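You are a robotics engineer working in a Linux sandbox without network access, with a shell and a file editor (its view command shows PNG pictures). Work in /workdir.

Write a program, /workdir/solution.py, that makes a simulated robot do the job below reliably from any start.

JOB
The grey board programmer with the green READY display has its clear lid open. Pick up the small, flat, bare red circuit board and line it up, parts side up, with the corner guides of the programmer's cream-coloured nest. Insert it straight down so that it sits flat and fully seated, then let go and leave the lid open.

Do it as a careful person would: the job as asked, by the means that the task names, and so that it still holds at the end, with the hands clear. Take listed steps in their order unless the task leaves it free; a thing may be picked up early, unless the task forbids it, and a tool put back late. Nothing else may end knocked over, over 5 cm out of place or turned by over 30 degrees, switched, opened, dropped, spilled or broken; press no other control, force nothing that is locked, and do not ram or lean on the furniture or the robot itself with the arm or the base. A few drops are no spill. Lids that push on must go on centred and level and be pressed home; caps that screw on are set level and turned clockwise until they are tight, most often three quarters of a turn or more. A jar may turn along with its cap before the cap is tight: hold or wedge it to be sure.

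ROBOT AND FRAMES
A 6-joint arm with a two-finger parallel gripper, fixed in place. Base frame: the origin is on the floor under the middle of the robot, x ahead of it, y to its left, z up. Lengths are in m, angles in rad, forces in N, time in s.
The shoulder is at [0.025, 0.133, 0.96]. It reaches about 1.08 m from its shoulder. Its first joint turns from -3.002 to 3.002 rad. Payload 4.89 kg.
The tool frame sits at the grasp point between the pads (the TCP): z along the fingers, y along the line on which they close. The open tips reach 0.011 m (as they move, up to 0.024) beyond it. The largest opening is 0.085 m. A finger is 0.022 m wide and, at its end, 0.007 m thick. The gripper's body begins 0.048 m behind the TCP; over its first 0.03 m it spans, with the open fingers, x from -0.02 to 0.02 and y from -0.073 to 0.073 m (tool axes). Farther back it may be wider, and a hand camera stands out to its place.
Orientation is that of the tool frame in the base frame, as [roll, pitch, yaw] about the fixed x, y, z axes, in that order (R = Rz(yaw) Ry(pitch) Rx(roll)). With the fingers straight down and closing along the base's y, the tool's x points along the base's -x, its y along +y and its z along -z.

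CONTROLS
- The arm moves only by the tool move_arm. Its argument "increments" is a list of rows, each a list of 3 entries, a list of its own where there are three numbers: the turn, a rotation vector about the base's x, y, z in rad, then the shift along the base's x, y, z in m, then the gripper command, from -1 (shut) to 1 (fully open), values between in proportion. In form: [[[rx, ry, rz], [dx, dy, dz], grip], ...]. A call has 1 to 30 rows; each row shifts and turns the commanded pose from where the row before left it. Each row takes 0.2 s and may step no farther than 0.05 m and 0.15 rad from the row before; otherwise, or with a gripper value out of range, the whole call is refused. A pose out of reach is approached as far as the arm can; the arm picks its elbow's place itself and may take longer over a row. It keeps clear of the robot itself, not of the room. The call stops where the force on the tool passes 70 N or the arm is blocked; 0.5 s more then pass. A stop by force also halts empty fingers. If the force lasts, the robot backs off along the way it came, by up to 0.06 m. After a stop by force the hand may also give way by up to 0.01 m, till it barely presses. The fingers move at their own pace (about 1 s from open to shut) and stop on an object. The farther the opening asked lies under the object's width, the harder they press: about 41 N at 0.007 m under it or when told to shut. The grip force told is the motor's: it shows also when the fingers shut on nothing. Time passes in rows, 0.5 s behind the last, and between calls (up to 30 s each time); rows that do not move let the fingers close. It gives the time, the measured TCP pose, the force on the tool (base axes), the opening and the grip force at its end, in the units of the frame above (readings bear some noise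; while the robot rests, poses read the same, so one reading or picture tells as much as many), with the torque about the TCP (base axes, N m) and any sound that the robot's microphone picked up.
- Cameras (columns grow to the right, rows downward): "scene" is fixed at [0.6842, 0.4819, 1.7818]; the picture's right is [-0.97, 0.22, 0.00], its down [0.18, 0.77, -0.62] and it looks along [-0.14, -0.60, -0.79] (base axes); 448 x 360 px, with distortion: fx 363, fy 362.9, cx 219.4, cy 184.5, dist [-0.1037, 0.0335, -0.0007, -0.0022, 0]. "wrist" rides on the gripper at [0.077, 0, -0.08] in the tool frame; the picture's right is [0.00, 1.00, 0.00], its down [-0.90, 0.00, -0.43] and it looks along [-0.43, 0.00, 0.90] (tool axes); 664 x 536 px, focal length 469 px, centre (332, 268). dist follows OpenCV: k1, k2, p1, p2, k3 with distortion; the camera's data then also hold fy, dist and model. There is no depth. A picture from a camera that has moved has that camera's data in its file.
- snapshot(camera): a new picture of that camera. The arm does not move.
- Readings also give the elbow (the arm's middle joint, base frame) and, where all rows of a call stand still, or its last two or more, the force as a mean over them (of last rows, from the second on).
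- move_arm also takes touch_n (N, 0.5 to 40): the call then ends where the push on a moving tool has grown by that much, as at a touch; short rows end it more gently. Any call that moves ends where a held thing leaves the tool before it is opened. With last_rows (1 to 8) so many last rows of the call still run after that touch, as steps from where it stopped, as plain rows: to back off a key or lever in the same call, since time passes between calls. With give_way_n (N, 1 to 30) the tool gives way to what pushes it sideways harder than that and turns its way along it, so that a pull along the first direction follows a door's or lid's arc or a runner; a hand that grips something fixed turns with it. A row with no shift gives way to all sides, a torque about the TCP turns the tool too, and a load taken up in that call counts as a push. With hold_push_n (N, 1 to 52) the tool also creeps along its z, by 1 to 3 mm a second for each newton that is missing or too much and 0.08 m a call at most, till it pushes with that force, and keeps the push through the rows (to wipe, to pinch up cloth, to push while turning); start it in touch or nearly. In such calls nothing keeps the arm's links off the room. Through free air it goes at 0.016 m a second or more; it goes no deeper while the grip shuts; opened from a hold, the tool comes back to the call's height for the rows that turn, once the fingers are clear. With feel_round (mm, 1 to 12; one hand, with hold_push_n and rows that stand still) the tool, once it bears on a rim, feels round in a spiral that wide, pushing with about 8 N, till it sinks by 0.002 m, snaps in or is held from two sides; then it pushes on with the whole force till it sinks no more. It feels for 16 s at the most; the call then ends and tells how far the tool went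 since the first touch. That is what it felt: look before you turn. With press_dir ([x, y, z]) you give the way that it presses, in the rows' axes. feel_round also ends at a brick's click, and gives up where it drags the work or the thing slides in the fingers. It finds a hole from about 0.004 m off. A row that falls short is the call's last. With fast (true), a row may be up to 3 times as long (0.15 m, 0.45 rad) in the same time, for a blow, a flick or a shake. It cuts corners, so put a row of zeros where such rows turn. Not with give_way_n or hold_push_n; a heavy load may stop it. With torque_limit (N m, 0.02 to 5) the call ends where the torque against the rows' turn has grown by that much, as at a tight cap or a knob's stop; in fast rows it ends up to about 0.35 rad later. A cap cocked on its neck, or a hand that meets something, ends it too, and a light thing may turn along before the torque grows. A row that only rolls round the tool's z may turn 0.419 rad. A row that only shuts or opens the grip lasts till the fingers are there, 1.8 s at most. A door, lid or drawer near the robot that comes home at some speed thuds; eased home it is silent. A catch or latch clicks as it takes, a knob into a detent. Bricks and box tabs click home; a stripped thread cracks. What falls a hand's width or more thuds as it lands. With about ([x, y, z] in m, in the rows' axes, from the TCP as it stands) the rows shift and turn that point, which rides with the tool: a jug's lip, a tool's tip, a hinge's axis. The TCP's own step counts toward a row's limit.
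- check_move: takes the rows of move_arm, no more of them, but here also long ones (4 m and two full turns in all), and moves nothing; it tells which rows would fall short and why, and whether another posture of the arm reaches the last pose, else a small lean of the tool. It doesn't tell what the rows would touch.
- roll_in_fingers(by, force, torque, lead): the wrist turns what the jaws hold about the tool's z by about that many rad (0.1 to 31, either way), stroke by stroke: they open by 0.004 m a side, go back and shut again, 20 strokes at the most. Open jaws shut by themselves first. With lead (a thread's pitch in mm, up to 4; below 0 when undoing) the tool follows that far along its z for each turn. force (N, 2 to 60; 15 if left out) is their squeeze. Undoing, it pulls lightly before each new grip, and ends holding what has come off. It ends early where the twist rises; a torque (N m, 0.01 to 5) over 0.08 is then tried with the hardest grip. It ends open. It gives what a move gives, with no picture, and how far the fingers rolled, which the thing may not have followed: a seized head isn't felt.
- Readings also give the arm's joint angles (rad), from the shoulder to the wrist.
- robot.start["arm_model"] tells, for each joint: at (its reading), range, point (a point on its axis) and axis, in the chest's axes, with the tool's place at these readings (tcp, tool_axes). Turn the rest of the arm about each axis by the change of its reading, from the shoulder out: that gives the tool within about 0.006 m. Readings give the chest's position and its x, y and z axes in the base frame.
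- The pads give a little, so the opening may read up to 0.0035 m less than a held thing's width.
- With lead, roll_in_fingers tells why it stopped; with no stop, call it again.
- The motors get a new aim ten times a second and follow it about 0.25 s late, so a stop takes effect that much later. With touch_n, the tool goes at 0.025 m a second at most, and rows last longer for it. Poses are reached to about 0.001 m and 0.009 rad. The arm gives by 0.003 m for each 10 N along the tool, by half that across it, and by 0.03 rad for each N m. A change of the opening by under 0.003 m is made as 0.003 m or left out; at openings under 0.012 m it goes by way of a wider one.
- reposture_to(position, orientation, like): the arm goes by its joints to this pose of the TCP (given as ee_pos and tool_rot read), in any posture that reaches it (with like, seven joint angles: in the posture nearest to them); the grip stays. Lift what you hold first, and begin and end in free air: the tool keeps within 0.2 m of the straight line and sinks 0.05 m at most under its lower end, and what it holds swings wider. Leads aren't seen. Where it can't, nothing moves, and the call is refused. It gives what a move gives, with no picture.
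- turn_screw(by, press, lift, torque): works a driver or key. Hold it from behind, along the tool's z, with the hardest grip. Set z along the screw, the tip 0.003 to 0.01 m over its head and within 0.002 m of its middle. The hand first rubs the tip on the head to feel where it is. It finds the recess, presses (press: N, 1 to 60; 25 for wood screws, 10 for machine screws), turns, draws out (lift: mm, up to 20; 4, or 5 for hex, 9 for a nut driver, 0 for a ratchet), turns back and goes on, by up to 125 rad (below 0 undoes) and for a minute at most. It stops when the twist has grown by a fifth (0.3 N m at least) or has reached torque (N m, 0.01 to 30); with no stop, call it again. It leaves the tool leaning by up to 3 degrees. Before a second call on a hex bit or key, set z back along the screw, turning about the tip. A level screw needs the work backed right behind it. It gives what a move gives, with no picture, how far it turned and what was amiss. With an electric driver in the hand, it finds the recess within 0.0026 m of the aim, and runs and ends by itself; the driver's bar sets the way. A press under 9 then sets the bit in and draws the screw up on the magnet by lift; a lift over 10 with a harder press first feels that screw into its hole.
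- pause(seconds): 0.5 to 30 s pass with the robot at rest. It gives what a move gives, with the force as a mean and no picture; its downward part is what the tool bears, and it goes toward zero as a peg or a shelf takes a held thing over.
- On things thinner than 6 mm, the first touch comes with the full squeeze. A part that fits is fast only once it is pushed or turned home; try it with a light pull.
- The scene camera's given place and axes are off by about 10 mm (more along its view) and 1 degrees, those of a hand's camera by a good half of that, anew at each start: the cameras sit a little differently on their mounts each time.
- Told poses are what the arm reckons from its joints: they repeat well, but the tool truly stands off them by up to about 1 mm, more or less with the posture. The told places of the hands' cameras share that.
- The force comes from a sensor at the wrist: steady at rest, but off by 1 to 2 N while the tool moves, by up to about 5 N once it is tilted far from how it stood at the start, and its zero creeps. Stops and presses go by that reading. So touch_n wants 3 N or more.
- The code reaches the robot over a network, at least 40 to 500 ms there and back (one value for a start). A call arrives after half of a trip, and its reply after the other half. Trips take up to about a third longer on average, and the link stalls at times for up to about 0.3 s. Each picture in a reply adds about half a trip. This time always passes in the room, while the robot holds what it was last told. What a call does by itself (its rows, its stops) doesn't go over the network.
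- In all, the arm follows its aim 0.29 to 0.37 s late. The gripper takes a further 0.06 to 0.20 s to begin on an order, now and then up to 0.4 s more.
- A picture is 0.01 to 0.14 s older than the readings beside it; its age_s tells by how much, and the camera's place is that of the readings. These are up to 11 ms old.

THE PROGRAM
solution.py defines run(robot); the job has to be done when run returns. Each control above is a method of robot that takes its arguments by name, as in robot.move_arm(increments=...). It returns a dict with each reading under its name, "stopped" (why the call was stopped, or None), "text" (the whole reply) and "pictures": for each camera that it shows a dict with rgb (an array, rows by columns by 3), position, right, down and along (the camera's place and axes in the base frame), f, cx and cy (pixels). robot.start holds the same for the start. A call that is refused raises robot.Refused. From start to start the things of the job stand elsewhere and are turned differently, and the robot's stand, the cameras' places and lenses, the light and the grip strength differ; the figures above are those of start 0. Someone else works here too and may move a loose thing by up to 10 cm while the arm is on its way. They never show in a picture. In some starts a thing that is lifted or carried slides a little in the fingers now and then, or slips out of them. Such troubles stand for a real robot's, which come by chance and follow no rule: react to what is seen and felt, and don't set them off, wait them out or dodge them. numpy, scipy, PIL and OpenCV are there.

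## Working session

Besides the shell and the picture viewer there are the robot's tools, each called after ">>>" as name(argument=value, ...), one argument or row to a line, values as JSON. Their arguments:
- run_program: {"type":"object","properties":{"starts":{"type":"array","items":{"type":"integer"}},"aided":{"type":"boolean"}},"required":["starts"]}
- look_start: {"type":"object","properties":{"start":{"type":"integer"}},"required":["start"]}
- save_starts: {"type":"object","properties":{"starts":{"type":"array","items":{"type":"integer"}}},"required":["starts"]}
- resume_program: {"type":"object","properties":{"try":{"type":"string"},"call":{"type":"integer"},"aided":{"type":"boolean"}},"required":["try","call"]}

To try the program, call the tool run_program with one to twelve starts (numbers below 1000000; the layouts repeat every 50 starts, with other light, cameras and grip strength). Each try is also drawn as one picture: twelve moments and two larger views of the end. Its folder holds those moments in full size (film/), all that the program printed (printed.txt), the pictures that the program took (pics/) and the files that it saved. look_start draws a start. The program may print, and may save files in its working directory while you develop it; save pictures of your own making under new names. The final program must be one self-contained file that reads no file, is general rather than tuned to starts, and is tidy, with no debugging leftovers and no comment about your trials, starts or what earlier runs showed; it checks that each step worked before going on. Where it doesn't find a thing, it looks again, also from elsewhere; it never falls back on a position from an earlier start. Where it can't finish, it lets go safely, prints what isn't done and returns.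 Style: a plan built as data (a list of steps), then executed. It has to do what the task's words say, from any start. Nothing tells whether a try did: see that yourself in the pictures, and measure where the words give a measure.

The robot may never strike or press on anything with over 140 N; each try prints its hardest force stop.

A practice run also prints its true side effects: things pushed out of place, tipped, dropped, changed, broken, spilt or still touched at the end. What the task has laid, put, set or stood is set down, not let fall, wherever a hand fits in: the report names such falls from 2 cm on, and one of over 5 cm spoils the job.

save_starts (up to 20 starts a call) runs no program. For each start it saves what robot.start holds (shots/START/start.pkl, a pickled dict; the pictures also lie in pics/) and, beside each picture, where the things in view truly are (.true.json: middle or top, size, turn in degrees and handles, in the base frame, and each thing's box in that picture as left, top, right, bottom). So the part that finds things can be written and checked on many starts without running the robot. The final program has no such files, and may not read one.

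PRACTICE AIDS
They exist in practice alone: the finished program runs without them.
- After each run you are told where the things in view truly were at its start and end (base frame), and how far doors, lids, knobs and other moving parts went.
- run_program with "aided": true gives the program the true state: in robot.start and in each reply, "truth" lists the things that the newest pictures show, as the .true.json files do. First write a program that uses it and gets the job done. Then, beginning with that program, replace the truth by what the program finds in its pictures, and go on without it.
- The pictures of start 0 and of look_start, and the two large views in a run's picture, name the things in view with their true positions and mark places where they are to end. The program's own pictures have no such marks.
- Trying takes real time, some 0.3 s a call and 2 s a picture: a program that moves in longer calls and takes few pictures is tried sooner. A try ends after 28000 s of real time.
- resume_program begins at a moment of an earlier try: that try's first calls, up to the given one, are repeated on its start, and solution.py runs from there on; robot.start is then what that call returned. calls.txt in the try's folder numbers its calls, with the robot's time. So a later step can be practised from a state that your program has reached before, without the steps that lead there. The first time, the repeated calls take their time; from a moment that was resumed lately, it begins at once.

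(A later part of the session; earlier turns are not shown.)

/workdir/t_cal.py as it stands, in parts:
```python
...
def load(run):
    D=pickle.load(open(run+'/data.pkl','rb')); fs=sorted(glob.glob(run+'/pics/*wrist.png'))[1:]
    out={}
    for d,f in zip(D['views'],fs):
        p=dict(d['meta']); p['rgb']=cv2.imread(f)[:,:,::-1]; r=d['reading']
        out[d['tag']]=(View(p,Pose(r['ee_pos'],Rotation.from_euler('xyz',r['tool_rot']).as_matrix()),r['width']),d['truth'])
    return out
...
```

```bash
cd /workdir && cat src/c_job.py
```

```text
# ---------------------------------------------------------------- room for the hand

def block(x, y, z, spacing):
    """Points that fill a box."""
    axes = [np.linspace(a, b, int(np.ceil(abs(b - a) / spacing)) + 1) for a, b in (x, y, z)]
    return np.stack(np.meshgrid(*axes), -1).reshape(-1, 3)


@lru_cache(maxsize=None)
def hand_points(opening):
    """Points of the fingers, the gripper's body and the camera, in the tool frame."""
    inner, tip = opening / 2, tip_reach(opening)
    finger = np.vstack([block((-0.011, 0.011), (inner, inner + 0.007), (tip, tip - 0.02), 0.004),
                        block((-0.013, 0.013), (inner, inner + 0.014), (tip - 0.022, tip - 0.04), 0.008),
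                        block((-0.018, 0.018), (inner, inner + 0.028), (tip - 0.04, -0.048), 0.01)])
    return np.vstack([finger, finger * [1, -1, 1],
                      block((-0.02, 0.02), (-0.073, 0.073), (-0.048, -0.078), 0.015),
                      block((-0.062, 0.045), (-0.045, 0.045), (-0.08, -0.2), 0.02),
                      block((0.06, 0.098), (-0.025, 0.025), (-0.075, -0.12), 0.013)])


def box(u, v, z, frame=Pose(np.zeros(3))):
    low, high = np.sort([u, v, z]).T
    return (frame @ Pose((low + high) / 2)).inverse(), (high - low) / 2


BOARD_POINTS = block((-0.035, 0.035), (-0.0255, 0.0255), (0, 0), 0.005)
CASE_CORNERS = block((-0.063, 0.063), (-0.093, 0.069), (-NEST_HEIGHT, 0.0), 1.0)
LID = Pose([0, 0.058, 0.009], turn([-0.26, 0, 0]))
PROGRAMMER = {
    "case": [box((-0.061, 0.061), (-0.091, 0.067), (-0.05, -0.0045))],
    "plate": [box((-0.053, 0.053), (-0.046, 0.046), (-0.01, -0.002))],
    "guides": [box(u * np.array(us), v * np.array(vs), (0, 0.0075)) for u, v in product((-1, 1), repeat=2)
               for us, vs in (((0.036, 0.042), (0.014, 0.033)), ((0.023, 0.042), (0.027, 0.033)))],
    "pegs": [box((u * 0.026, u * 0.036), (-0.045, -0.035), (0, 0.0125)) for u in (-1, 1)],
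    "button": [box((0.03, 0.056), (-0.083, -0.057), (-0.01, 0.01))],
    "hinge": [box((-0.055, 0.055), (0.05, 0.07), (-0.01, 0.02))],
    "lid": [box((-0.057, 0.057), (-0.005, 0.02), (0, 0.122), LID),
            box((-0.04, 0.04), (-0.02, 0), (0.04, 0.075), LID)],
}


def meets_programmer(nest, points, margin=0.0):
    points = nest.local(points)
    points = points[np.all(np.abs(points) < 0.15, 1)]
    return any(np.all(np.abs(frame.world(points)) < half + margin, 1).any()
               for boxes in PROGRAMMER.values() for frame, half in boxes)


# ---------------------------------------------------------------- ways to pinch the board

Pinch = namedtuple("Pinch", "tool span cost")
PINCH_ROOM = 0.007
SQUEEZE = 0.008


def make_pinch(quarter, slide, lean, twist):
    """A pinch on two opposite edges, the fingertips level with the board's underside.
    The tool's pose is in the board's frame. All zeros give the pinch that fits the nest."""
    span = 2 * (BOARD.half_v if quarter % 2 else BOARD.half_u)
    heading = turn(UP * (np.pi / 2 * (quarter + 1) + twist))
    R = heading @ turn([0, -lean, 0]) @ FINGERS_DOWN
    lowest = [0.011 * np.sign(lean), 0, tip_reach(span)]
    cost = (any((quarter, slide, lean, twist)) + 0.2 * (quarter % 2) + 25 * abs(slide)
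            + 2 * abs(lean) + 4 * abs(twist))
    return Pinch(Pose(heading @ [slide, 0, 0] - R @ lowest, R), span, cost)


NEST_PINCH = make_pinch(0, 0, 0, 0)
PINCHES = [make_pinch(quarter, slide, lean, twist) for quarter in range(4)
           for slide in np.arange(-3, 4) * (0.008 if quarter % 2 else 0.006)
           for lean in np.arange(-6, 7) * 0.14
           for twist in ((0, -0.12, 0.12) if abs(lean) > 0.2 else (0,))]


def slope_across(board, pinch):
    """How steeply the board rises from one finger to the other."""
    return np.arcsin((board.R @ pinch.tool.R[:, 1])[2])


def pinch_pose(board, pinch, distance=0.0):
    """The tool's pose for the pinch, that far short of the board. On a board that is propped
    up a little the fingers stay nearly level, so that one of them gets down to the low edge."""
    slope = slope_across(board, pinch)
    excess = slope - np.clip(slope, -0.045, 0.045) if abs(slope) < 0.25 else 0.0
    levelled = Pose(-UP * abs(excess) * pinch.span / 2, turn(np.cross(UP, pinch.tool.R[:, 1]) * excess))
    return board @ levelled @ pinch.tool.shifted(UP * distance)


# ---------------------------------------------------------------- the job

HOVER = 0.055
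CARRY_HEIGHT = 0.049
OVER_GUIDES = 0.013
DETOURS = [(-0.17, -0.06), (-0.12, -0.18), (0.17, -0.18)]

# Looks at the nest: the point aimed at (u, v), turn, distance, lean and the TCP's least height.
SURVEY = [(0.07, 0, 0, 0.25, 0, 0.19),
          (0, 0, 0.9, 0.25, 0, 0.19),
          (0, 0, -0.9, 0.25, 0, 0.19),
          (0, 0, 0, 0.22, 0.4, 0.13),
          (0, 0, 0, 0.17, 0, 0.1),
          (-0.07, -0.08, 0, 0.32, 0, 0.19)]


class Job:
    def __init__(self, robot):
        self.robot, self.arm = robot, Arm(robot)
        self.eye = self.arm.pose.inverse() @ View(robot.start["pictures"]["wrist"]).told
        self.mount = np.zeros(6)
        self.scene = View(robot.start["pictures"]["scene"])
        self.nest = self.front_view = None
        self.board = self.last_place = self.clutter = None
        self.pinch = self.held = None
        self.failed_pinches = {}
        self.used_spots = {}

    @property
    def bench(self):
        return BENCH_GUESS if self.nest is None else self.nest.p[2] - NEST_HEIGHT

    # ------------------------------------------------------------ moving and looking

    def possible(self, tool, margin=0.0, opening=None):
        """Whether the arm reaches the pose, with the hand and its load off the programmer."""
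        points = hand_points(opening or self.arm.opening)
        if self.held is not None:
            points = np.vstack([hand_points(self.pinch.span), self.held.world(BOARD_POINTS)])
        clear = self.nest is None or not meets_programmer(self.nest, tool.world(points), margin)
        return clear and self.arm.reaches(tool)

    def find_way(self, goal, heights=None):
        """The corners of an open way up, across and down to the goal, or None."""
        heights = heights or [self.bench + height for height in (0.19, 0.14, 0.1, 0.06)]
        for detour, z in product([None] + (DETOURS if self.nest else []), heights):
            way = [pose.at_height(max(z, pose.p[2])) for pose in (self.arm.aim, goal)]
            if detour:
                way.insert(1, Pose(self.nest.world([*detour, 0]), goal.R).at_height(z))
            across = [pose for a, b in zip(way, way[1:]) for pose in self.arm.line(a, b, 0.012)]
            if (all(self.possible(pose, 0.003) for pose in way + across)
                    and all(self.possible(pose) for pose in self.arm.line(way[-1], goal, 0.015))):
                return way + [goal]
        return None

    def travel(self, way, step=0.04):
        if way is None:
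            raise StepFailed("there is no free way for the hand")
        for pose in way:
            if not pose.near(self.arm.aim, 0.001, 0.005):
                self.arm.move(pose, step)

    def look(self):
        picture = self.robot.snapshot(camera="wrist")["pictures"]["wrist"]
        tool = View(picture).told @ self.eye.inverse()
        return View(picture, tool, self.arm.reading["width"]).mounted(self.mount)

    def look_at(self, target, yaw, distance, lean=0.0, lowest=0.11):
        """A picture of the target with the TCP at least so high over the bench, or None."""
        for lean in np.arange(lean, 0.95, 0.1):
            tool = tool_pose(np.zeros(3), yaw, np.cross(self.arm.outward(target), UP) * lean)
            camera = tool @ self.eye
            gaze = camera.R[:, 2]
            back = max(distance, (self.bench + lowest + camera.p[2] - target[2]) / max(-gaze[2], 0.3))
            tool = tool.shifted(target - back * gaze - camera.p)
            way = gaze[2] < -0.3 and self.possible(tool, 0.003) and self.find_way(tool)
            if way:
                self.travel(way)
                return self.look()
        return None

    def sweep(self):
        """Pictures of the whole bench within reach, from high up."""
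        for reach, bearing in product((0.75, 1.0), (0, -0.45, -0.9, -1.35, 0.45, 0.9)):
            target = np.array([reach * np.cos(bearing), reach * np.sin(bearing), self.bench])
            view = self.look_at(target, bearing, 0.5, lowest=0.35)
            if view is not None:
                yield view

    def new_scene(self):
        """A scene picture with the arm out of its way."""
        self.withdraw()
        self.scene = View(self.robot.snapshot(camera="scene")["pictures"]["scene"])
        return self.scene

    def withdraw(self):
        self.travel(self.find_way(self.arm.home_pose))

    # ------------------------------------------------------------ the nest

    def nest_hints(self):
        """Rough poses of the nest, or None for a picture that doesn't show it."""
        z = BENCH_GUESS + NEST_HEIGHT
        yield self.nest or spot_nest(self.scene, z)
        yield spot_nest(self.new_scene(), z)
        yield from (spot_nest(view, z) for view in self.sweep())

    def find_nest(self):
        for rough in filter(None, self.nest_hints()):
            view = self.look_at(rough.p, rough.yaw + np.pi / 2, 0.3, lowest=0.22)
            self.nest = view and fit_nest(view, rough, 0.07)
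            if self.nest:
                return
        raise StepFailed("the programmer wasn't found")

    def measure_nest(self):
        """Look at the nest from several sides, which also shows how the camera is mounted."""
        views, nests = [], []
        for u, v, yaw, distance, lean, lowest in SURVEY:
            target = self.nest.world([u, v, 0])
            view = self.look_at(target, self.nest.yaw + np.pi / 2 + yaw, distance, lean, lowest)
            nest = view and fit_nest(view, self.nest, 0.03)
            self.front_view = view or self.front_view
            if nest:
                views.append(view)
                nests.append(nest)
        if len(views) < 4:
            raise StepFailed("the nest was seen from too few sides")
        nest, mount, misfit = calibrate(views, nests)
        if misfit > 1.0:
            raise StepFailed("the pictures of the nest don't agree")
        self.nest, self.mount = nest, mount
        self.front_view.mounted(mount)

    def follow_nest(self, view, board):
        """Keep up with the programmer if the picture shows that it has shifted."""
        nest = fit_nest(view, self.nest, 0.03, board.world(rim(BOARD, 0.002)))
        if nest:
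            ray = nest.p - view.camera.p
            place = view.camera.p + ray * (self.nest.p[2] - view.camera.p[2]) / ray[2]
            nest = Pose.level(place, nest.yaw)
            if not nest.near(self.nest, 0.0025, 0.025):
                self.nest = nest

    # ------------------------------------------------------------ picking the board up

    def board_hints(self):
        """Places to look for the board at, the likeliest first."""
        if self.last_place is not None:
            yield self.last_place
        else:
            yield from (place for place, _ in red_patches(self.scene, self.bench)[:1])
        yield from (place for place, _ in red_patches(self.new_scene(), self.bench)[:3])
        yield self.nest.p
        yield from (board.pose.p for board in (spot_board(view, self.bench) for view in self.sweep()) if board)

    def find_board(self):
        for target in self.board_hints():
            for turned in (0, 0, 0.8, -0.8):
                view = self.look_at(target, self.arm.bearing(target) + turned, 0.27)
                if view is None:
                    continue
                board, patches = spot_board(view, target[2]), red_patches(view, target[2])
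                if not patches:
                    break
                aimed_at, target = target, board.pose.p if board else patches[0][0]
                if board and board.whole and board.parts_up and np.linalg.norm(target - aimed_at) < 0.07:
                    self.board, self.last_place = board.pose, target
                    self.follow_nest(view, self.board)
                    self.clutter = Clutter(view, np.r_[target[:2], self.bench + 0.002], 0.11,
                                           self.board.world(rim(BOARD, 0.004)), self.nest.world(CASE_CORNERS))
                    return
        raise StepFailed("the board wasn't found lying parts up")

    def choose_pinch(self):
        """The simplest pinch that the arm reaches, with the least clutter under the hand.
        Returns it with the way there."""
        lowest = self.board.world(BOARD_POINTS)[:, 2].min()
        board = self.board.shifted(UP * max(0.0, self.bench - lowest))
        rated = []
        for pinch in PINCHES:
            tool = pinch_pose(board, pinch)
            points = hand_points(pinch.span + PINCH_ROOM)
            placed = tool.world(points)
            height = placed[:, 2] - self.bench
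            if height.min() < -0.002 or height[points[:, 2] < -0.03].min() < 0.015:
                continue
            cost = (pinch.cost + 0.7 * tool.tilt + 3 * abs(slope_across(board, pinch))
                    + 4 * self.clutter.share(placed[height < 0.008])
                    + 2 * self.clutter.share(placed[height < 0.045])
                    + sum(blame for other, blame in self.failed_pinches.items() if other.near(tool, 0.007, 0.3)))
            rated.append((cost, pinch))
        for _, pinch in sorted(rated, key=lambda entry: entry[0]):
            opening = pinch.span + PINCH_ROOM
            if all(self.possible(pinch_pose(board, pinch, distance), 0.0005, opening)
                   for distance in (0.0, 0.005, 0.015, 0.03, HOVER)):
                self.arm.opening = opening
                way = self.find_way(pinch_pose(board, pinch, HOVER))
                if way:
                    return pinch, way
        raise StepFailed("the fingers can't get at the board")

    def follow_board(self, distance):
        """See that the board is still there, and bring the open fingers to that distance over it."""
        view = self.look()
        board = fit_board(view, [self.board], view.open_sight())
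        if board is None or not board.pose.near(self.board, 0.008, 0.2):
            raise StepFailed("the board isn't where it was")
        self.board = board.pose if board.pose.tilt > 0.015 else Pose.level(board.pose.p, board.pose.yaw)
        self.arm.correct(view.tool, pinch_pose(self.board, self.pinch, distance))

    def pinch_board(self):
        arm = self.arm
        self.pinch, way = self.choose_pinch()
        planned = pinch_pose(self.board, self.pinch)
        down = planned.p - pinch_pose(self.board, self.pinch, 1.0).p
        self.failed_pinches[planned] = 1.5
        self.travel(way)
        self.follow_board(HOVER)
        if arm.feel(down * (HOVER - 0.01), 0.004, force=5):
            raise StepFailed("something is in the hand's way")
        self.follow_board(0.01)
        swing = tip_reach(self.pinch.span) - tip_reach(arm.opening)
        if not arm.feel(down * (0.013 + swing), 0.001):
            arm.move(arm.aim.shifted(-down * (0.001 + swing)))
        if (arm.pose.p - pinch_pose(self.board, self.pinch).p) @ down < swing - 0.0025:
            raise StepFailed("a finger came down on something")
        arm.set_opening(self.pinch.span - SQUEEZE)
        if not -0.002 < arm.reading["width"] - self.pinch.span < 0.003:
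            raise StepFailed("the fingers didn't close on the board")
        self.held = arm.pose.inverse() @ self.board
        self.failed_pinches[planned] = 0.4
        arm.move(arm.aim.shifted(-down * 0.012), step=0.004)
        self.check_hold()
        self.failed_pinches.clear()

    def check_hold(self):
        """Measure how the board sits in the fingers. Returns the picture."""
        view = self.look()
        expected = view.tool @ self.held
        board = (fit_board(view, [expected], np.ones(view.rgb.shape[:2], np.uint8))
                 or spot_board(view, expected.p[2]))
        if board is None or not board.pose.near(expected, 0.03, 1.5):
            raise StepFailed("the board isn't seen in the fingers")
        self.held = view.tool.inverse() @ board.pose
        return view

    def check_grip_fits(self):
        """The fingers have to pass between the guides, and may hardly stand out under the board."""
        off = self.held @ NEST_PINCH.tool
        tips = self.held.local([0, 0, tip_reach(NEST_PINCH.span)])
        if not off.near(Pose(np.zeros(3)), 0.01, 0.06) or abs(tips[1]) > 0.002 or tips[2] < -0.0035:
            raise StepFailed("this grip doesn't fit the nest, so the board is laid down for a new one")

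    # ------------------------------------------------------------ laying it down for a new grip

    def choose_spot(self):
        """A bare place where the board can be laid down and then taken with the nest's pinch."""
        now = self.arm.aim @ self.held
        disc = block((-0.06, 0.06), (-0.06, 0.06), (0, 0), 0.003)
        disc = disc[np.linalg.norm(disc, axis=1) < 0.06]
        rated = []
        for u, v in product(np.arange(-0.2, 0.05, 0.025), np.arange(-0.2, 0.01, 0.025)):
            place = self.nest.world([u, v, -NEST_HEIGHT])
            if meets_programmer(self.nest, place + disc):
                continue
            cost = (20 * Clutter(self.front_view, place, 0.06).share(place + disc)
                    + np.linalg.norm(place - now.p) + np.hypot(u + 0.11, v)
                    + sum(blame for other, blame in self.used_spots.items()
                          if np.linalg.norm(place - other.p) < 0.04))
            rated += [(cost + 0.05 * abs(yaw), Pose.level(place, self.nest.yaw + yaw))
                      for yaw in np.arange(-5, 7) * np.pi / 6]
        for _, spot in sorted(rated, key=lambda entry: entry[0]):
            tool = spot @ self.held.inverse()
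            if (all(self.possible(tool.shifted(UP * rise), 0.005) for rise in (0, CARRY_HEIGHT))
                    and self.possible(spot @ NEST_PINCH.tool, 0.005)):
                return spot
        raise StepFailed("there is no place to lay the board down")

    def carry_to(self, board, step=0.02):
        """Carry the board to the pose, no higher than it has to be."""
        tool = board @ self.held.inverse()
        heights = [tool.p[2] + max(0.0, self.bench + height - board.p[2])
                   for height in (CARRY_HEIGHT, 0.06, 0.085, 0.2)]
        self.travel(self.find_way(tool, heights), step)

    def lay_down(self):
        spot = self.choose_spot()
        self.used_spots[spot] = 0.03
        self.carry_to(spot.shifted(UP * 0.02))
        touched = self.arm.feel(-UP * 0.026, 0.001)
        lowest = min(self.arm.pose.world(points)[:, 2].min()
                     for points in (hand_points(self.pinch.span), self.held.world(BOARD_POINTS)))
        if not touched or lowest > self.bench + 0.006:
            self.used_spots[spot] = 1.0
            raise StepFailed("the place for the board isn't bare")
        self.let_go()

    # ------------------------------------------------------------ inserting it

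    def carry_to_nest(self):
        now = self.nest.local((self.arm.aim @ self.held).p)
        if np.abs(now[:2]).max() > 0.07:
            self.carry_to(self.nest @ Pose([np.copysign(0.11, now[0]), 0, CARRY_HEIGHT - NEST_HEIGHT]))
            self.check_hold()
            self.check_grip_fits()
        self.carry_to(self.nest.shifted(UP * OVER_GUIDES), step=0.012)

    def measure_gap(self):
        """The held board's pose in the nest's frame, with both taken from one picture."""
        view = self.check_hold()
        board = view.tool @ self.held
        sight = view.open_sight(board.world(rim(BOARD, 0.002)))
        nest, _, counts = fit_slab(view, self.nest, PLATE, [0.003] * 3 + [0.003, 0.003, 0.02],
                                   (24, 12, 6, 3, 2), sight)
        if counts[1:].min() < 4:
            raise NestLost("the nest isn't where it was")
        return nest.inverse() @ board

    def line_up(self, height=OVER_GUIDES):
        for _ in range(5):
            gap = self.measure_gap()
            self.check_grip_fits()
            if np.abs(gap.p[:2]).max() < 0.0005 and abs(gap.yaw) < 0.01 and gap.tilt < 0.025:
                return
            self.arm.correct(self.nest @ gap, self.nest.shifted(UP * height))
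        if np.abs(gap.p[:2]).max() > 0.0015:
            raise StepFailed("the board doesn't line up with the guides")

    def insert(self):
        for _ in range(4):
            touched = self.arm.feel(-UP * (OVER_GUIDES + 0.005), 0.001)
            self.arm.move(self.arm.aim.shifted(-UP * 0.0015))
            gap = self.measure_gap()
            tips = (gap @ self.held.inverse()).world([0, 0, tip_reach(self.pinch.span)])
            if touched and min(gap.p[2], tips[2]) < 0.002:
                return
            self.arm.move(self.arm.aim.shifted(UP * 0.004))
            self.line_up(gap.p[2] + 0.003)
        raise StepFailed("the board doesn't go down into the nest")

    def let_go(self):
        """Open the fingers a little and draw them back from the board."""
        arm, way = self.arm, UP
        if self.held is not None:
            self.last_place = (arm.pose @ self.held).p
        elif self.board is not None:
            way = self.board.R[:, 2]
        self.held = None
        if self.pinch is not None and arm.opening < self.pinch.span:
            arm.set_opening(self.pinch.span + PINCH_ROOM)
        rise = min(HOVER, self.bench + 0.12 - arm.aim.p[2])
        if rise > 0:
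            arm.move(arm.aim.shifted(way * rise), step=0.01)

    def check_seated(self):
        for turned in (0, 0.4):
            view = self.look_at(self.nest.p, self.nest.yaw + np.pi / 2 + turned, 0.17, lowest=0.1)
            nest = view and fit_nest(view, self.nest, 0.02)
            board = nest and fit_board(view, [nest], view.open_sight())
            if board and board.parts_up:
                gap = nest.inverse() @ board.pose
                if np.abs(gap.p[:2]).max() < 0.0012 and gap.p[2] < 0.001 and abs(gap.yaw) < 0.03 and gap.tilt < 0.02:
                    return gap
        raise StepFailed("the board isn't seen sitting flat in the nest")

    def recover(self):
        """Empty the hand, laying the board down if it still holds it, and lift it clear."""
        for _ in range(4):
            holding = self.held is not None and self.arm.reading["width"] > self.pinch.span - SQUEEZE / 2
            try:
                return self.lay_down() if holding else self.let_go()
            except StepFailed as trouble:
                print(f"empty the hand: {trouble}")


Step = namedtuple("Step", "name action retry_from")
MOST_SETBACKS = 30


def run(robot):
    job = Job(robot)
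    plan = [
        Step("find the nest", job.find_nest, "find the nest"),
        Step("measure the nest", job.measure_nest, "find the nest"),
        Step("find the board", job.find_board, "find the board"),
        Step("pinch the board", job.pinch_board, "find the board"),
        Step("check the grip", job.check_grip_fits, "find the board"),
        Step("carry the board over the nest", job.carry_to_nest, "find the board"),
        Step("line it up with the guides", job.line_up, "find the board"),
        Step("insert it", job.insert, "find the board"),
        Step("let go", job.let_go, "find the board"),
        Step("check that it is seated", job.check_seated, "find the board"),
        Step("withdraw the hand", job.withdraw, "withdraw the hand"),
    ]
    names = [step.name for step in plan]
    index = setbacks = 0
    while index < len(plan):
        step = plan[index]
        try:
            step.action()
            index += 1
        except StepFailed as trouble:
            print(f"{step.name}: {trouble}")
            job.recover()
            setbacks += 1
            if setbacks > MOST_SETBACKS:
                print("Not done:", ", ".join(names[index:]))
                return
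            index = 0 if isinstance(trouble, NestLost) else names.index(step.retry_from)
    print("The board is seated in the nest and the lid is open.")
```

```bash
cd /workdir && cat src/d_debug.py src/e_drop.py t_log.py tile.py zoom.py; ls runs | tail -20; ls runs/014_start7 runs/014_start7/pics | head -80
```

```text
# ---- development tracing (not part of the final program)
import pickle, time
np.set_printoptions(suppress=True, linewidth=200, precision=1)
_LOG = []; _VIEWS = []; _T = {}
_PN = {id(p): a for p, a in zip(PINCHES, [(q, round(sl * 1e3), round(float(l), 2), t) for q in range(4) for sl in np.arange(-3, 4) * (0.008 if q % 2 else 0.006) for l in np.arange(-6, 7) * 0.14 for t in ((0, -0.12, 0.12) if abs(l) > 0.2 else (0,))])}
def _log(*a):
    _LOG.append(" ".join(str(x) for x in a))
def _mm(p): return np.round(np.asarray(p) * 1e3, 1)
def _ps(P): return f"{_mm(P.p)} r{np.round(np.degrees(turn_vector(P.R)), 1)}"
def _wrap(name, show=None):
    f = getattr(Job, name)
    def g(self, *a, **k):
        c = time.process_time()
        try:
            r = f(self, *a, **k)
        except StepFailed as e:
            _log(f"{self.arm.reading['t']:.0f}s {name} FAILED {e} | tool {_mm(self.arm.pose.p)} w {self.arm.reading['width']}")
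            raise
        _log(f"{self.arm.reading['t']:.0f}s {name} cpu{time.process_time()-c:.1f}", show(self, r, a) if show else "")
        return r
    setattr(Job, name, g)
def _truth(self):
    t = _T.get("circuit board")
    return "" if not t else f"true {t['centre']} {t['yaw']} {t.get('tilt')}"
def _b(self): return f"{_mm(self.board.p)} yaw {np.degrees(self.board.yaw):.1f} tilt {np.degrees(self.board.tilt):.1f} {_truth(self)}"
_wrap("find_nest"); _wrap("measure_nest", lambda s, r, a: f"{_ps(s.nest)} mount {_mm(s.mount[:3])} {np.degrees(s.mount[3:])}")
_wrap("find_board", lambda s, r, a: f"{_ps(s.nest.inverse() @ s.board)} nest {_mm(s.nest.p[:2])} {_truth(s)}")
_wrap("choose_pinch", lambda s, r, a: f"q/slide/lean {_PN[id(r[0])]} way {len(r[1])}")
_wrap("follow_board", lambda s, r, a: _b(s))
_wrap("check_hold", lambda s, r, a: f"{_ps(NEST_PINCH.tool @ s.held)} w {s.arm.reading['width']} g {s.arm.reading['grip_force']}")
_wrap("measure_gap", lambda s, r, a: f"{_ps(r)} F {s.arm.reading['wrist_force']} z {s.arm.pose.p[2]:.4f}")
_wrap("choose_spot", lambda s, r, a: _ps(s.nest.inverse() @ r))
for _n in ("pinch_board", "check_grip_fits", "carry_to_nest", "insert", "lay_down", "let_go", "withdraw"): _wrap(_n)
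_wrap("check_seated", lambda s, r, a: _ps(r))
_look = Job.look
def _look2(self):
    v = _look(self)
    _VIEWS.append(dict(t=self.arm.reading['t'], told=(v.told.p, v.told.R), focal=v.focal, centre=v.centre, dist=v.dist, tool=(v.tool.p, v.tool.R), opening=v.opening, mount=self.mount,
        nest=self.nest and (self.nest.p, self.nest.R), held=self.held and (self.held.p, self.held.R), board=self.board and (self.board.p, self.board.R), line=len(_LOG)))
    _log(f"   pic {len(_VIEWS)-1}")
    return v
Job.look = _look2
_feel = Arm.feel
def _feel2(self, shift, step, force=3.5):
    z = self.pose.p.copy()
    r = _feel(self, shift, step, force)
    _log(f"   feel {_mm(shift)} touched {r} went {_mm(self.pose.p - z)} z {self.pose.p[2]:.4f}")
    return r
Arm.feel = _feel2
class _Spy:
    def __init__(self, robot): self.r = robot; self.start = robot.start
    def __getattr__(self, n):
        def f(**k):
            out = getattr(self.r, n)(**k)
            _T.update({t['name']: t for t in out.get('truth', [])})
            if out.get('stopped') and 'changed by as much' not in out['stopped']: _log("   STOP", out['stopped'][:150], out.get('ee_pos'))
            return out
        return f
_run = run
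def run(robot):
    try:
        _run(_Spy(robot))
    finally:
        open("log.txt", "w").write("\n".join(_LOG) + "\n")
        pickle.dump(_VIEWS, open("views.pkl", "wb"))

# practice only: let the board fall on the way over the programmer's edge
_carry = Job.carry_to_nest
_drops = []
def _carry_drop(self):
    if len(_drops) >= 4: return _carry(self)
    rng = np.random.default_rng(int(self.scene.rgb.sum()) + len(_drops))
    u = rng.uniform(-0.095, -0.02); _drops.append(u)
    self.carry_to(self.nest @ Pose([-0.105, 0, OVER_GUIDES]))
    self.carry_to(self.nest @ Pose([u, 0, OVER_GUIDES]))
    self.arm.set_opening(0.074); self.arm.reading["width"] = 0.062
    _log(f"DROP at u={u*1e3:.0f}")
    raise StepFailed("practice drop")
Job.carry_to_nest = _carry_drop
MOST_SETBACKS = 22
import pickle,glob,sys
import lib
from lib import *
np.set_printoptions(suppress=True,linewidth=200,precision=1)
def views(run):
    D=pickle.load(open(run+'/views.pkl','rb')); fs=sorted(glob.glob(run+'/pics/*wrist.png'))[1:]
    log=open(run+'/log.txt').read().split('\n')
    for i,(d,f) in enumerate(zip(D,fs)):
        def make(d=d,f=f):
            R=d['told'][1]
            v=View(dict(rgb=cv2.imread(f)[:,:,::-1],right=R[:,0],down=R[:,1],along=R[:,2],position=d['told'][0],f=d['focal'][0],fy=d['focal'][1],cx=d['centre'][0]+.5,cy=d['centre'][1]+.5,dist=d['dist']),Pose(*d['tool']),d['opening'])
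            return v.mounted(d['mount'])
        P=lambda k: d[k] and Pose(*d[k])
        yield dict(i=i,f=f,make=make,nest=P('nest'),held=P('held'),board=P('board'),next=log[d['line']+1] if d['line']+1<len(log) else '',t=d['t'])
def ps(P): return f"{np.round(P.p*1e3,1)} r{np.round(np.degrees(turn_vector(P.R)),1)}"
import sys,cv2,numpy as np
out=sys.argv[1]; cols=int(sys.argv[2]); fs=sys.argv[3:]
ims=[cv2.imread(f) for f in fs]
h,w=ims[0].shape[:2]
ims=[cv2.putText(cv2.resize(i,(w,h)),f[-34:],(4,14),0,.45,(0,255,255),1) for i,f in zip(ims,fs)]
while len(ims)%cols: ims.append(np.zeros_like(ims[0]))
cv2.imwrite(out,np.vstack([np.hstack(ims[i:i+cols]) for i in range(0,len(ims),cols)]))
import sys,cv2,numpy as np
f,x0,y0,x1,y1,k,out=sys.argv[1],*map(int,sys.argv[2:7]),sys.argv[7]
a=cv2.imread(f)[y0:y1,x0:x1]
a=cv2.resize(a,None,fx=k,fy=k,interpolation=cv2.INTER_CUBIC)
cv2.imwrite(out,a)
010_start22
010_start24
010_start27
010_start4
010_start5
010_start8
011_start7
012_start0
012_start1
012_start11
012_start2
012_start22
012_start3
013_start2
013_start5
013_start7
013_start9
014_start5
014_start7
014_start9
runs/014_start7:
calls.txt
film
film.png
log.txt
pics
printed.txt
solution.py
views.pkl

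runs/014_start7/pics:
000_scene.json
000_scene.png
000_wrist.json
000_wrist.png
003_wrist.json
003_wrist.png
005_wrist.json
005_wrist.png
007_wrist.json
007_wrist.png
010_wrist.json
010_wrist.png
013_wrist.json
013_wrist.png
018_wrist.json
018_wrist.png
022_wrist.json
022_wrist.png
025_wrist.json
025_wrist.png
030_wrist.json
030_wrist.png
034_wrist.json
034_wrist.png
040_wrist.json
040_wrist.png
050_wrist.json
050_wrist.png
054_wrist.json
054_wrist.png
058_wrist.json
058_wrist.png
064_wrist.json
064_wrist.png
077_wrist.json
077_wrist.png
082_wrist.json
082_wrist.png
086_wrist.json
086_wrist.png
092_wrist.json
092_wrist.png
101_wrist.json
101_wrist.png
105_wrist.json
105_wrist.png
108_wrist.json
108_wrist.png
116_wrist.json
116_wrist.png
124_wrist.json
124_wrist.png
127_wrist.json
127_wrist.png
131_wrist.json
131_wrist.png
137_wrist.json
137_wrist.png
148_wrist.json
148_wrist.png
153_wrist.json
153_wrist.png
156_wrist.json
156_wrist.png
162_wrist.json
162_wrist.png
171_wrist.json
171_wrist.png
174_wrist.json
```

```bash
cd /workdir && for s in 7 9; do echo "== $s"; cut -c1-150 runs/014_start$s/log.txt | grep -vE "check_hold|follow_board|feel|check_grip_fits cpu" | awk '{print NR": "$0}' | sed -n '1,400p' | grep -nE "DROP" | tail -1; done; cut -c1-170 runs/014_start7/log.txt | tac | awk '/DROP/{print; exit} {print}' | tac | head -60
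```

```text
== 7
66:66: DROP at u=-60
== 9
57:57: DROP at u=-55
DROP at u=-60
218s let_go cpu0.0 
   pic 31
   pic 32
   pic 33
   pic 34
239s withdraw cpu0.1 
   pic 35
   pic 36
   pic 37
   pic 38
   pic 39
   pic 40
   pic 41
   pic 42
   pic 43
   pic 44
   pic 45
   pic 46
   pic 47
   pic 48
   pic 49
   pic 50
   pic 51
   pic 52
   pic 53
   pic 54
   pic 55
   pic 56
   pic 57
   pic 58
   pic 59
   pic 60
   pic 61
   pic 62
   pic 63
   pic 64
   pic 65
   pic 66
   pic 67
   pic 68
   pic 69
   pic 70
415s find_board FAILED the board wasn't found lying parts up | tool [ 493.9  607.8 1250.2] w 0.0744
415s let_go cpu0.0 
   pic 71
   pic 72
   pic 73
433s find_board FAILED the arm fell short of its aim | tool [ 728.6 -148.  1089.3] w 0.0744
433s let_go cpu0.0 
435s find_board FAILED the arm fell short of its aim | tool [ 719.4 -229.8 1120.4] w 0.0744
435s let_go cpu0.0 
   pic 74
   pic 75
439s find_board FAILED the arm fell short of its aim | tool [ 709.7 -172.9 1089.4] w 0.0744
439s let_go cpu0.0 
   pic 76
   pic 77
   pic 78
   pic 79
```

```bash
cd /workdir && cut -c1-170 runs/014_start9/log.txt | tac | awk '/DROP/{print; exit} {print}' | tac | head -50; tail -30 runs/014_start9/calls.txt | cut -c1-200
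```

```text
DROP at u=-55
199s let_go cpu0.0 
   pic 27
   pic 28
   pic 29
   pic 30
220s withdraw cpu0.1 
   pic 31
   pic 32
   pic 33
   pic 34
   pic 35
   pic 36
   pic 37
   pic 38
   pic 39
   pic 40
   pic 41
   pic 42
   pic 43
   pic 44
   pic 45
   pic 46
   pic 47
   pic 48
   pic 49
   pic 50
   pic 51
   pic 52
   pic 53
   pic 54
   pic 55
   pic 56
   pic 57
   pic 58
   pic 59
   pic 60
   pic 61
   pic 62
   pic 63
   pic 64
   pic 65
   pic 66
   pic 67
   pic 68
   pic 69
   pic 70
   pic 71
416s find_board FAILED the board wasn't found lying parts up | tool [ 484.6  608.6 1250.2] w 0.0745
416s let_go cpu0.0 
384 577.6 s move_arm
385 581.0 s move_arm
386 582.0 s move_arm
387 582.2 s snapshot
388 583.6 s move_arm
389 586.8 s move_arm
390 590.9 s move_arm
391 591.1 s snapshot
392 592.6 s move_arm
393 593.8 s move_arm
394 594.0 s snapshot
395 596.3 s move_arm
396 598.4 s move_arm
397 598.6 s snapshot
398 600.9 s move_arm
399 602.2 s move_arm
400 602.4 s snapshot
401 603.8 s move_arm
402 605.0 s move_arm
403 605.2 s snapshot
404 606.8 s move_arm
405 608.0 s move_arm
406 608.2 s snapshot
407 609.7 s move_arm
408 610.9 s move_arm
409 611.1 s snapshot
410 612.6 s move_arm
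411 613.8 s move_arm
412 614.0 s snapshot
413 615.4 s move_arm
```

```bash
cd /workdir && cat > t_pick.py <<'E'
import sys,glob,subprocess
run=sys.argv[1]; out=sys.argv[2]; cols=sys.argv[3]
fs=sorted(glob.glob(run+'/pics/*wrist.png'))[1:]
subprocess.run(['python','tile.py',out,cols]+[fs[int(i)] for i in sys.argv[4:]])
E
python t_pick.py runs/014_start7 /tmp/a.png 2 31 32 33 34; python t_pick.py runs/014_start9 /tmp/b.png 2 27 28 29 30
```

```text
(no output)
```

View /tmp/a.png

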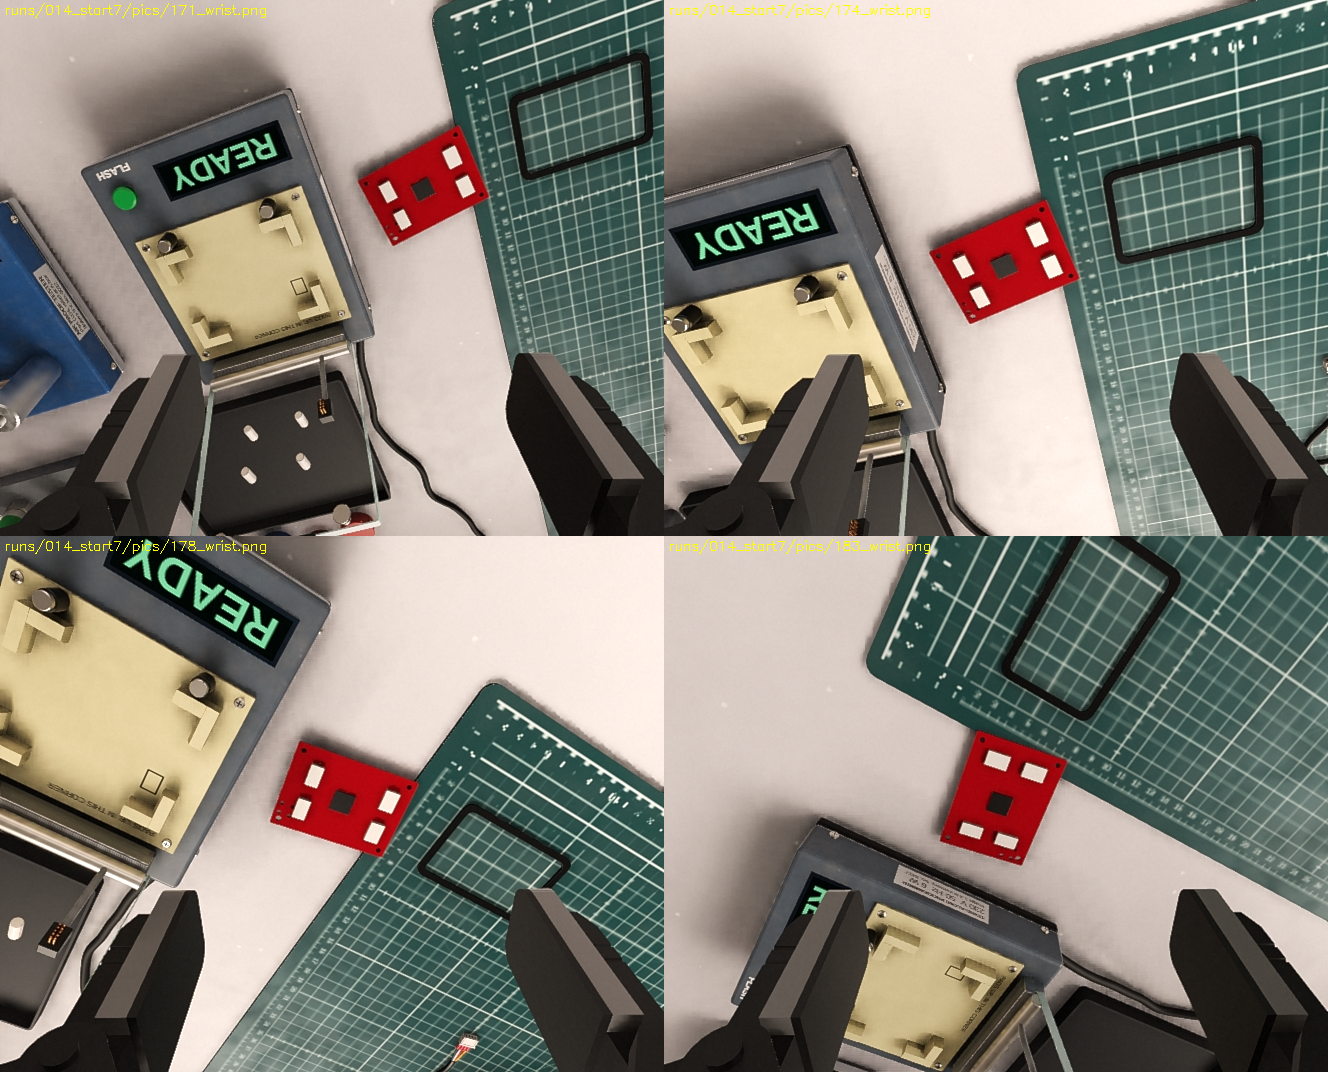

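View /tmp/b.png

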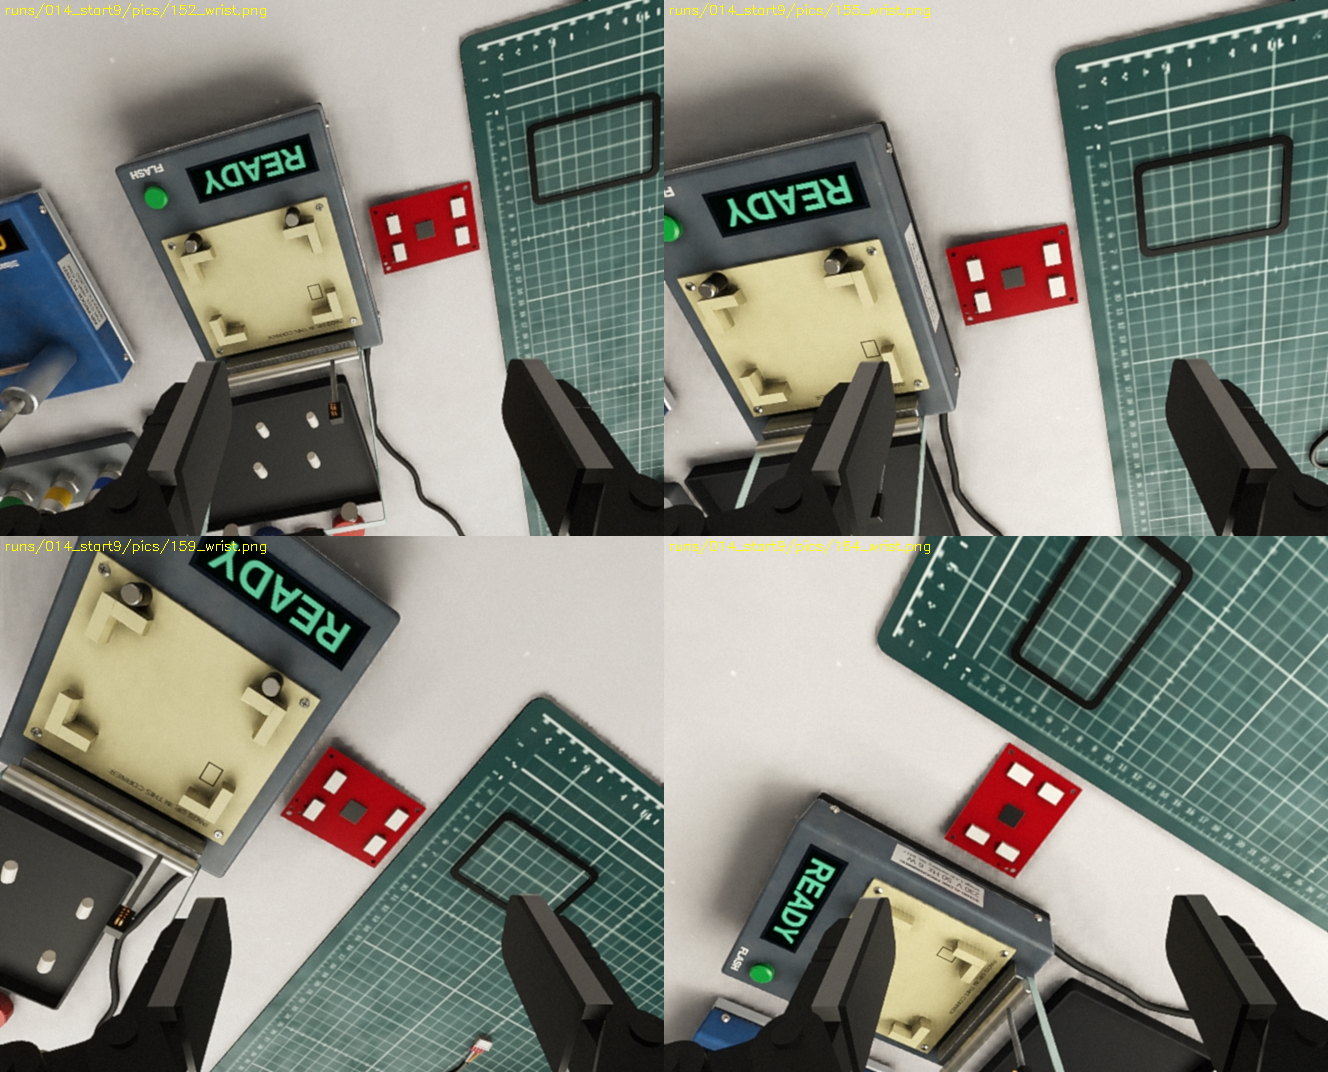

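```bash
cd /workdir && python t_pick.py runs/014_start7 /tmp/a.png 2 7 8 10 11; cat shots/7/pics/*wrist*.true.json 2>/dev/null | head -5; ls shots/7 shots/7/pics; python - <<'E'
import json,glob
for f in glob.glob('/workdir/shots/7/**/*scene*.true.json',recursive=True):
    d=json.load(open(f))
    for t in (d if isinstance(d,list) else d.get('things',d)):
        print(str(t)[:330])
E
```

```text
{"time_s": 0.0, "things": [{"name": "circuit board", "centre": [0.822, -0.064, 0.906], "size": [0.07, 0.051, 0.007], "yaw": -34.0, "tilt": 0, "foot_top_z": [0.903, 0.91]}, {"name": "programmer's nest", "top": [0.747, -0.3, 0.942], "size": [0.073, 0.054], "yaw": -90.0}]}shots/7:
pics
start.pkl

shots/7/pics:
000_scene.json
000_scene.png
000_scene.true.json
000_wrist.json
000_wrist.png
000_wrist.true.json
{'name': 'circuit board', 'centre': [0.822, -0.064, 0.906], 'size': [0.07, 0.051, 0.007], 'yaw': -34.0, 'tilt': 0, 'foot_top_z': [0.903, 0.91], 'box': [259, 196, 290, 214]}
{'name': "programmer's nest", 'top': [0.747, -0.3, 0.942], 'size': [0.073, 0.054], 'yaw': -90.0}
```

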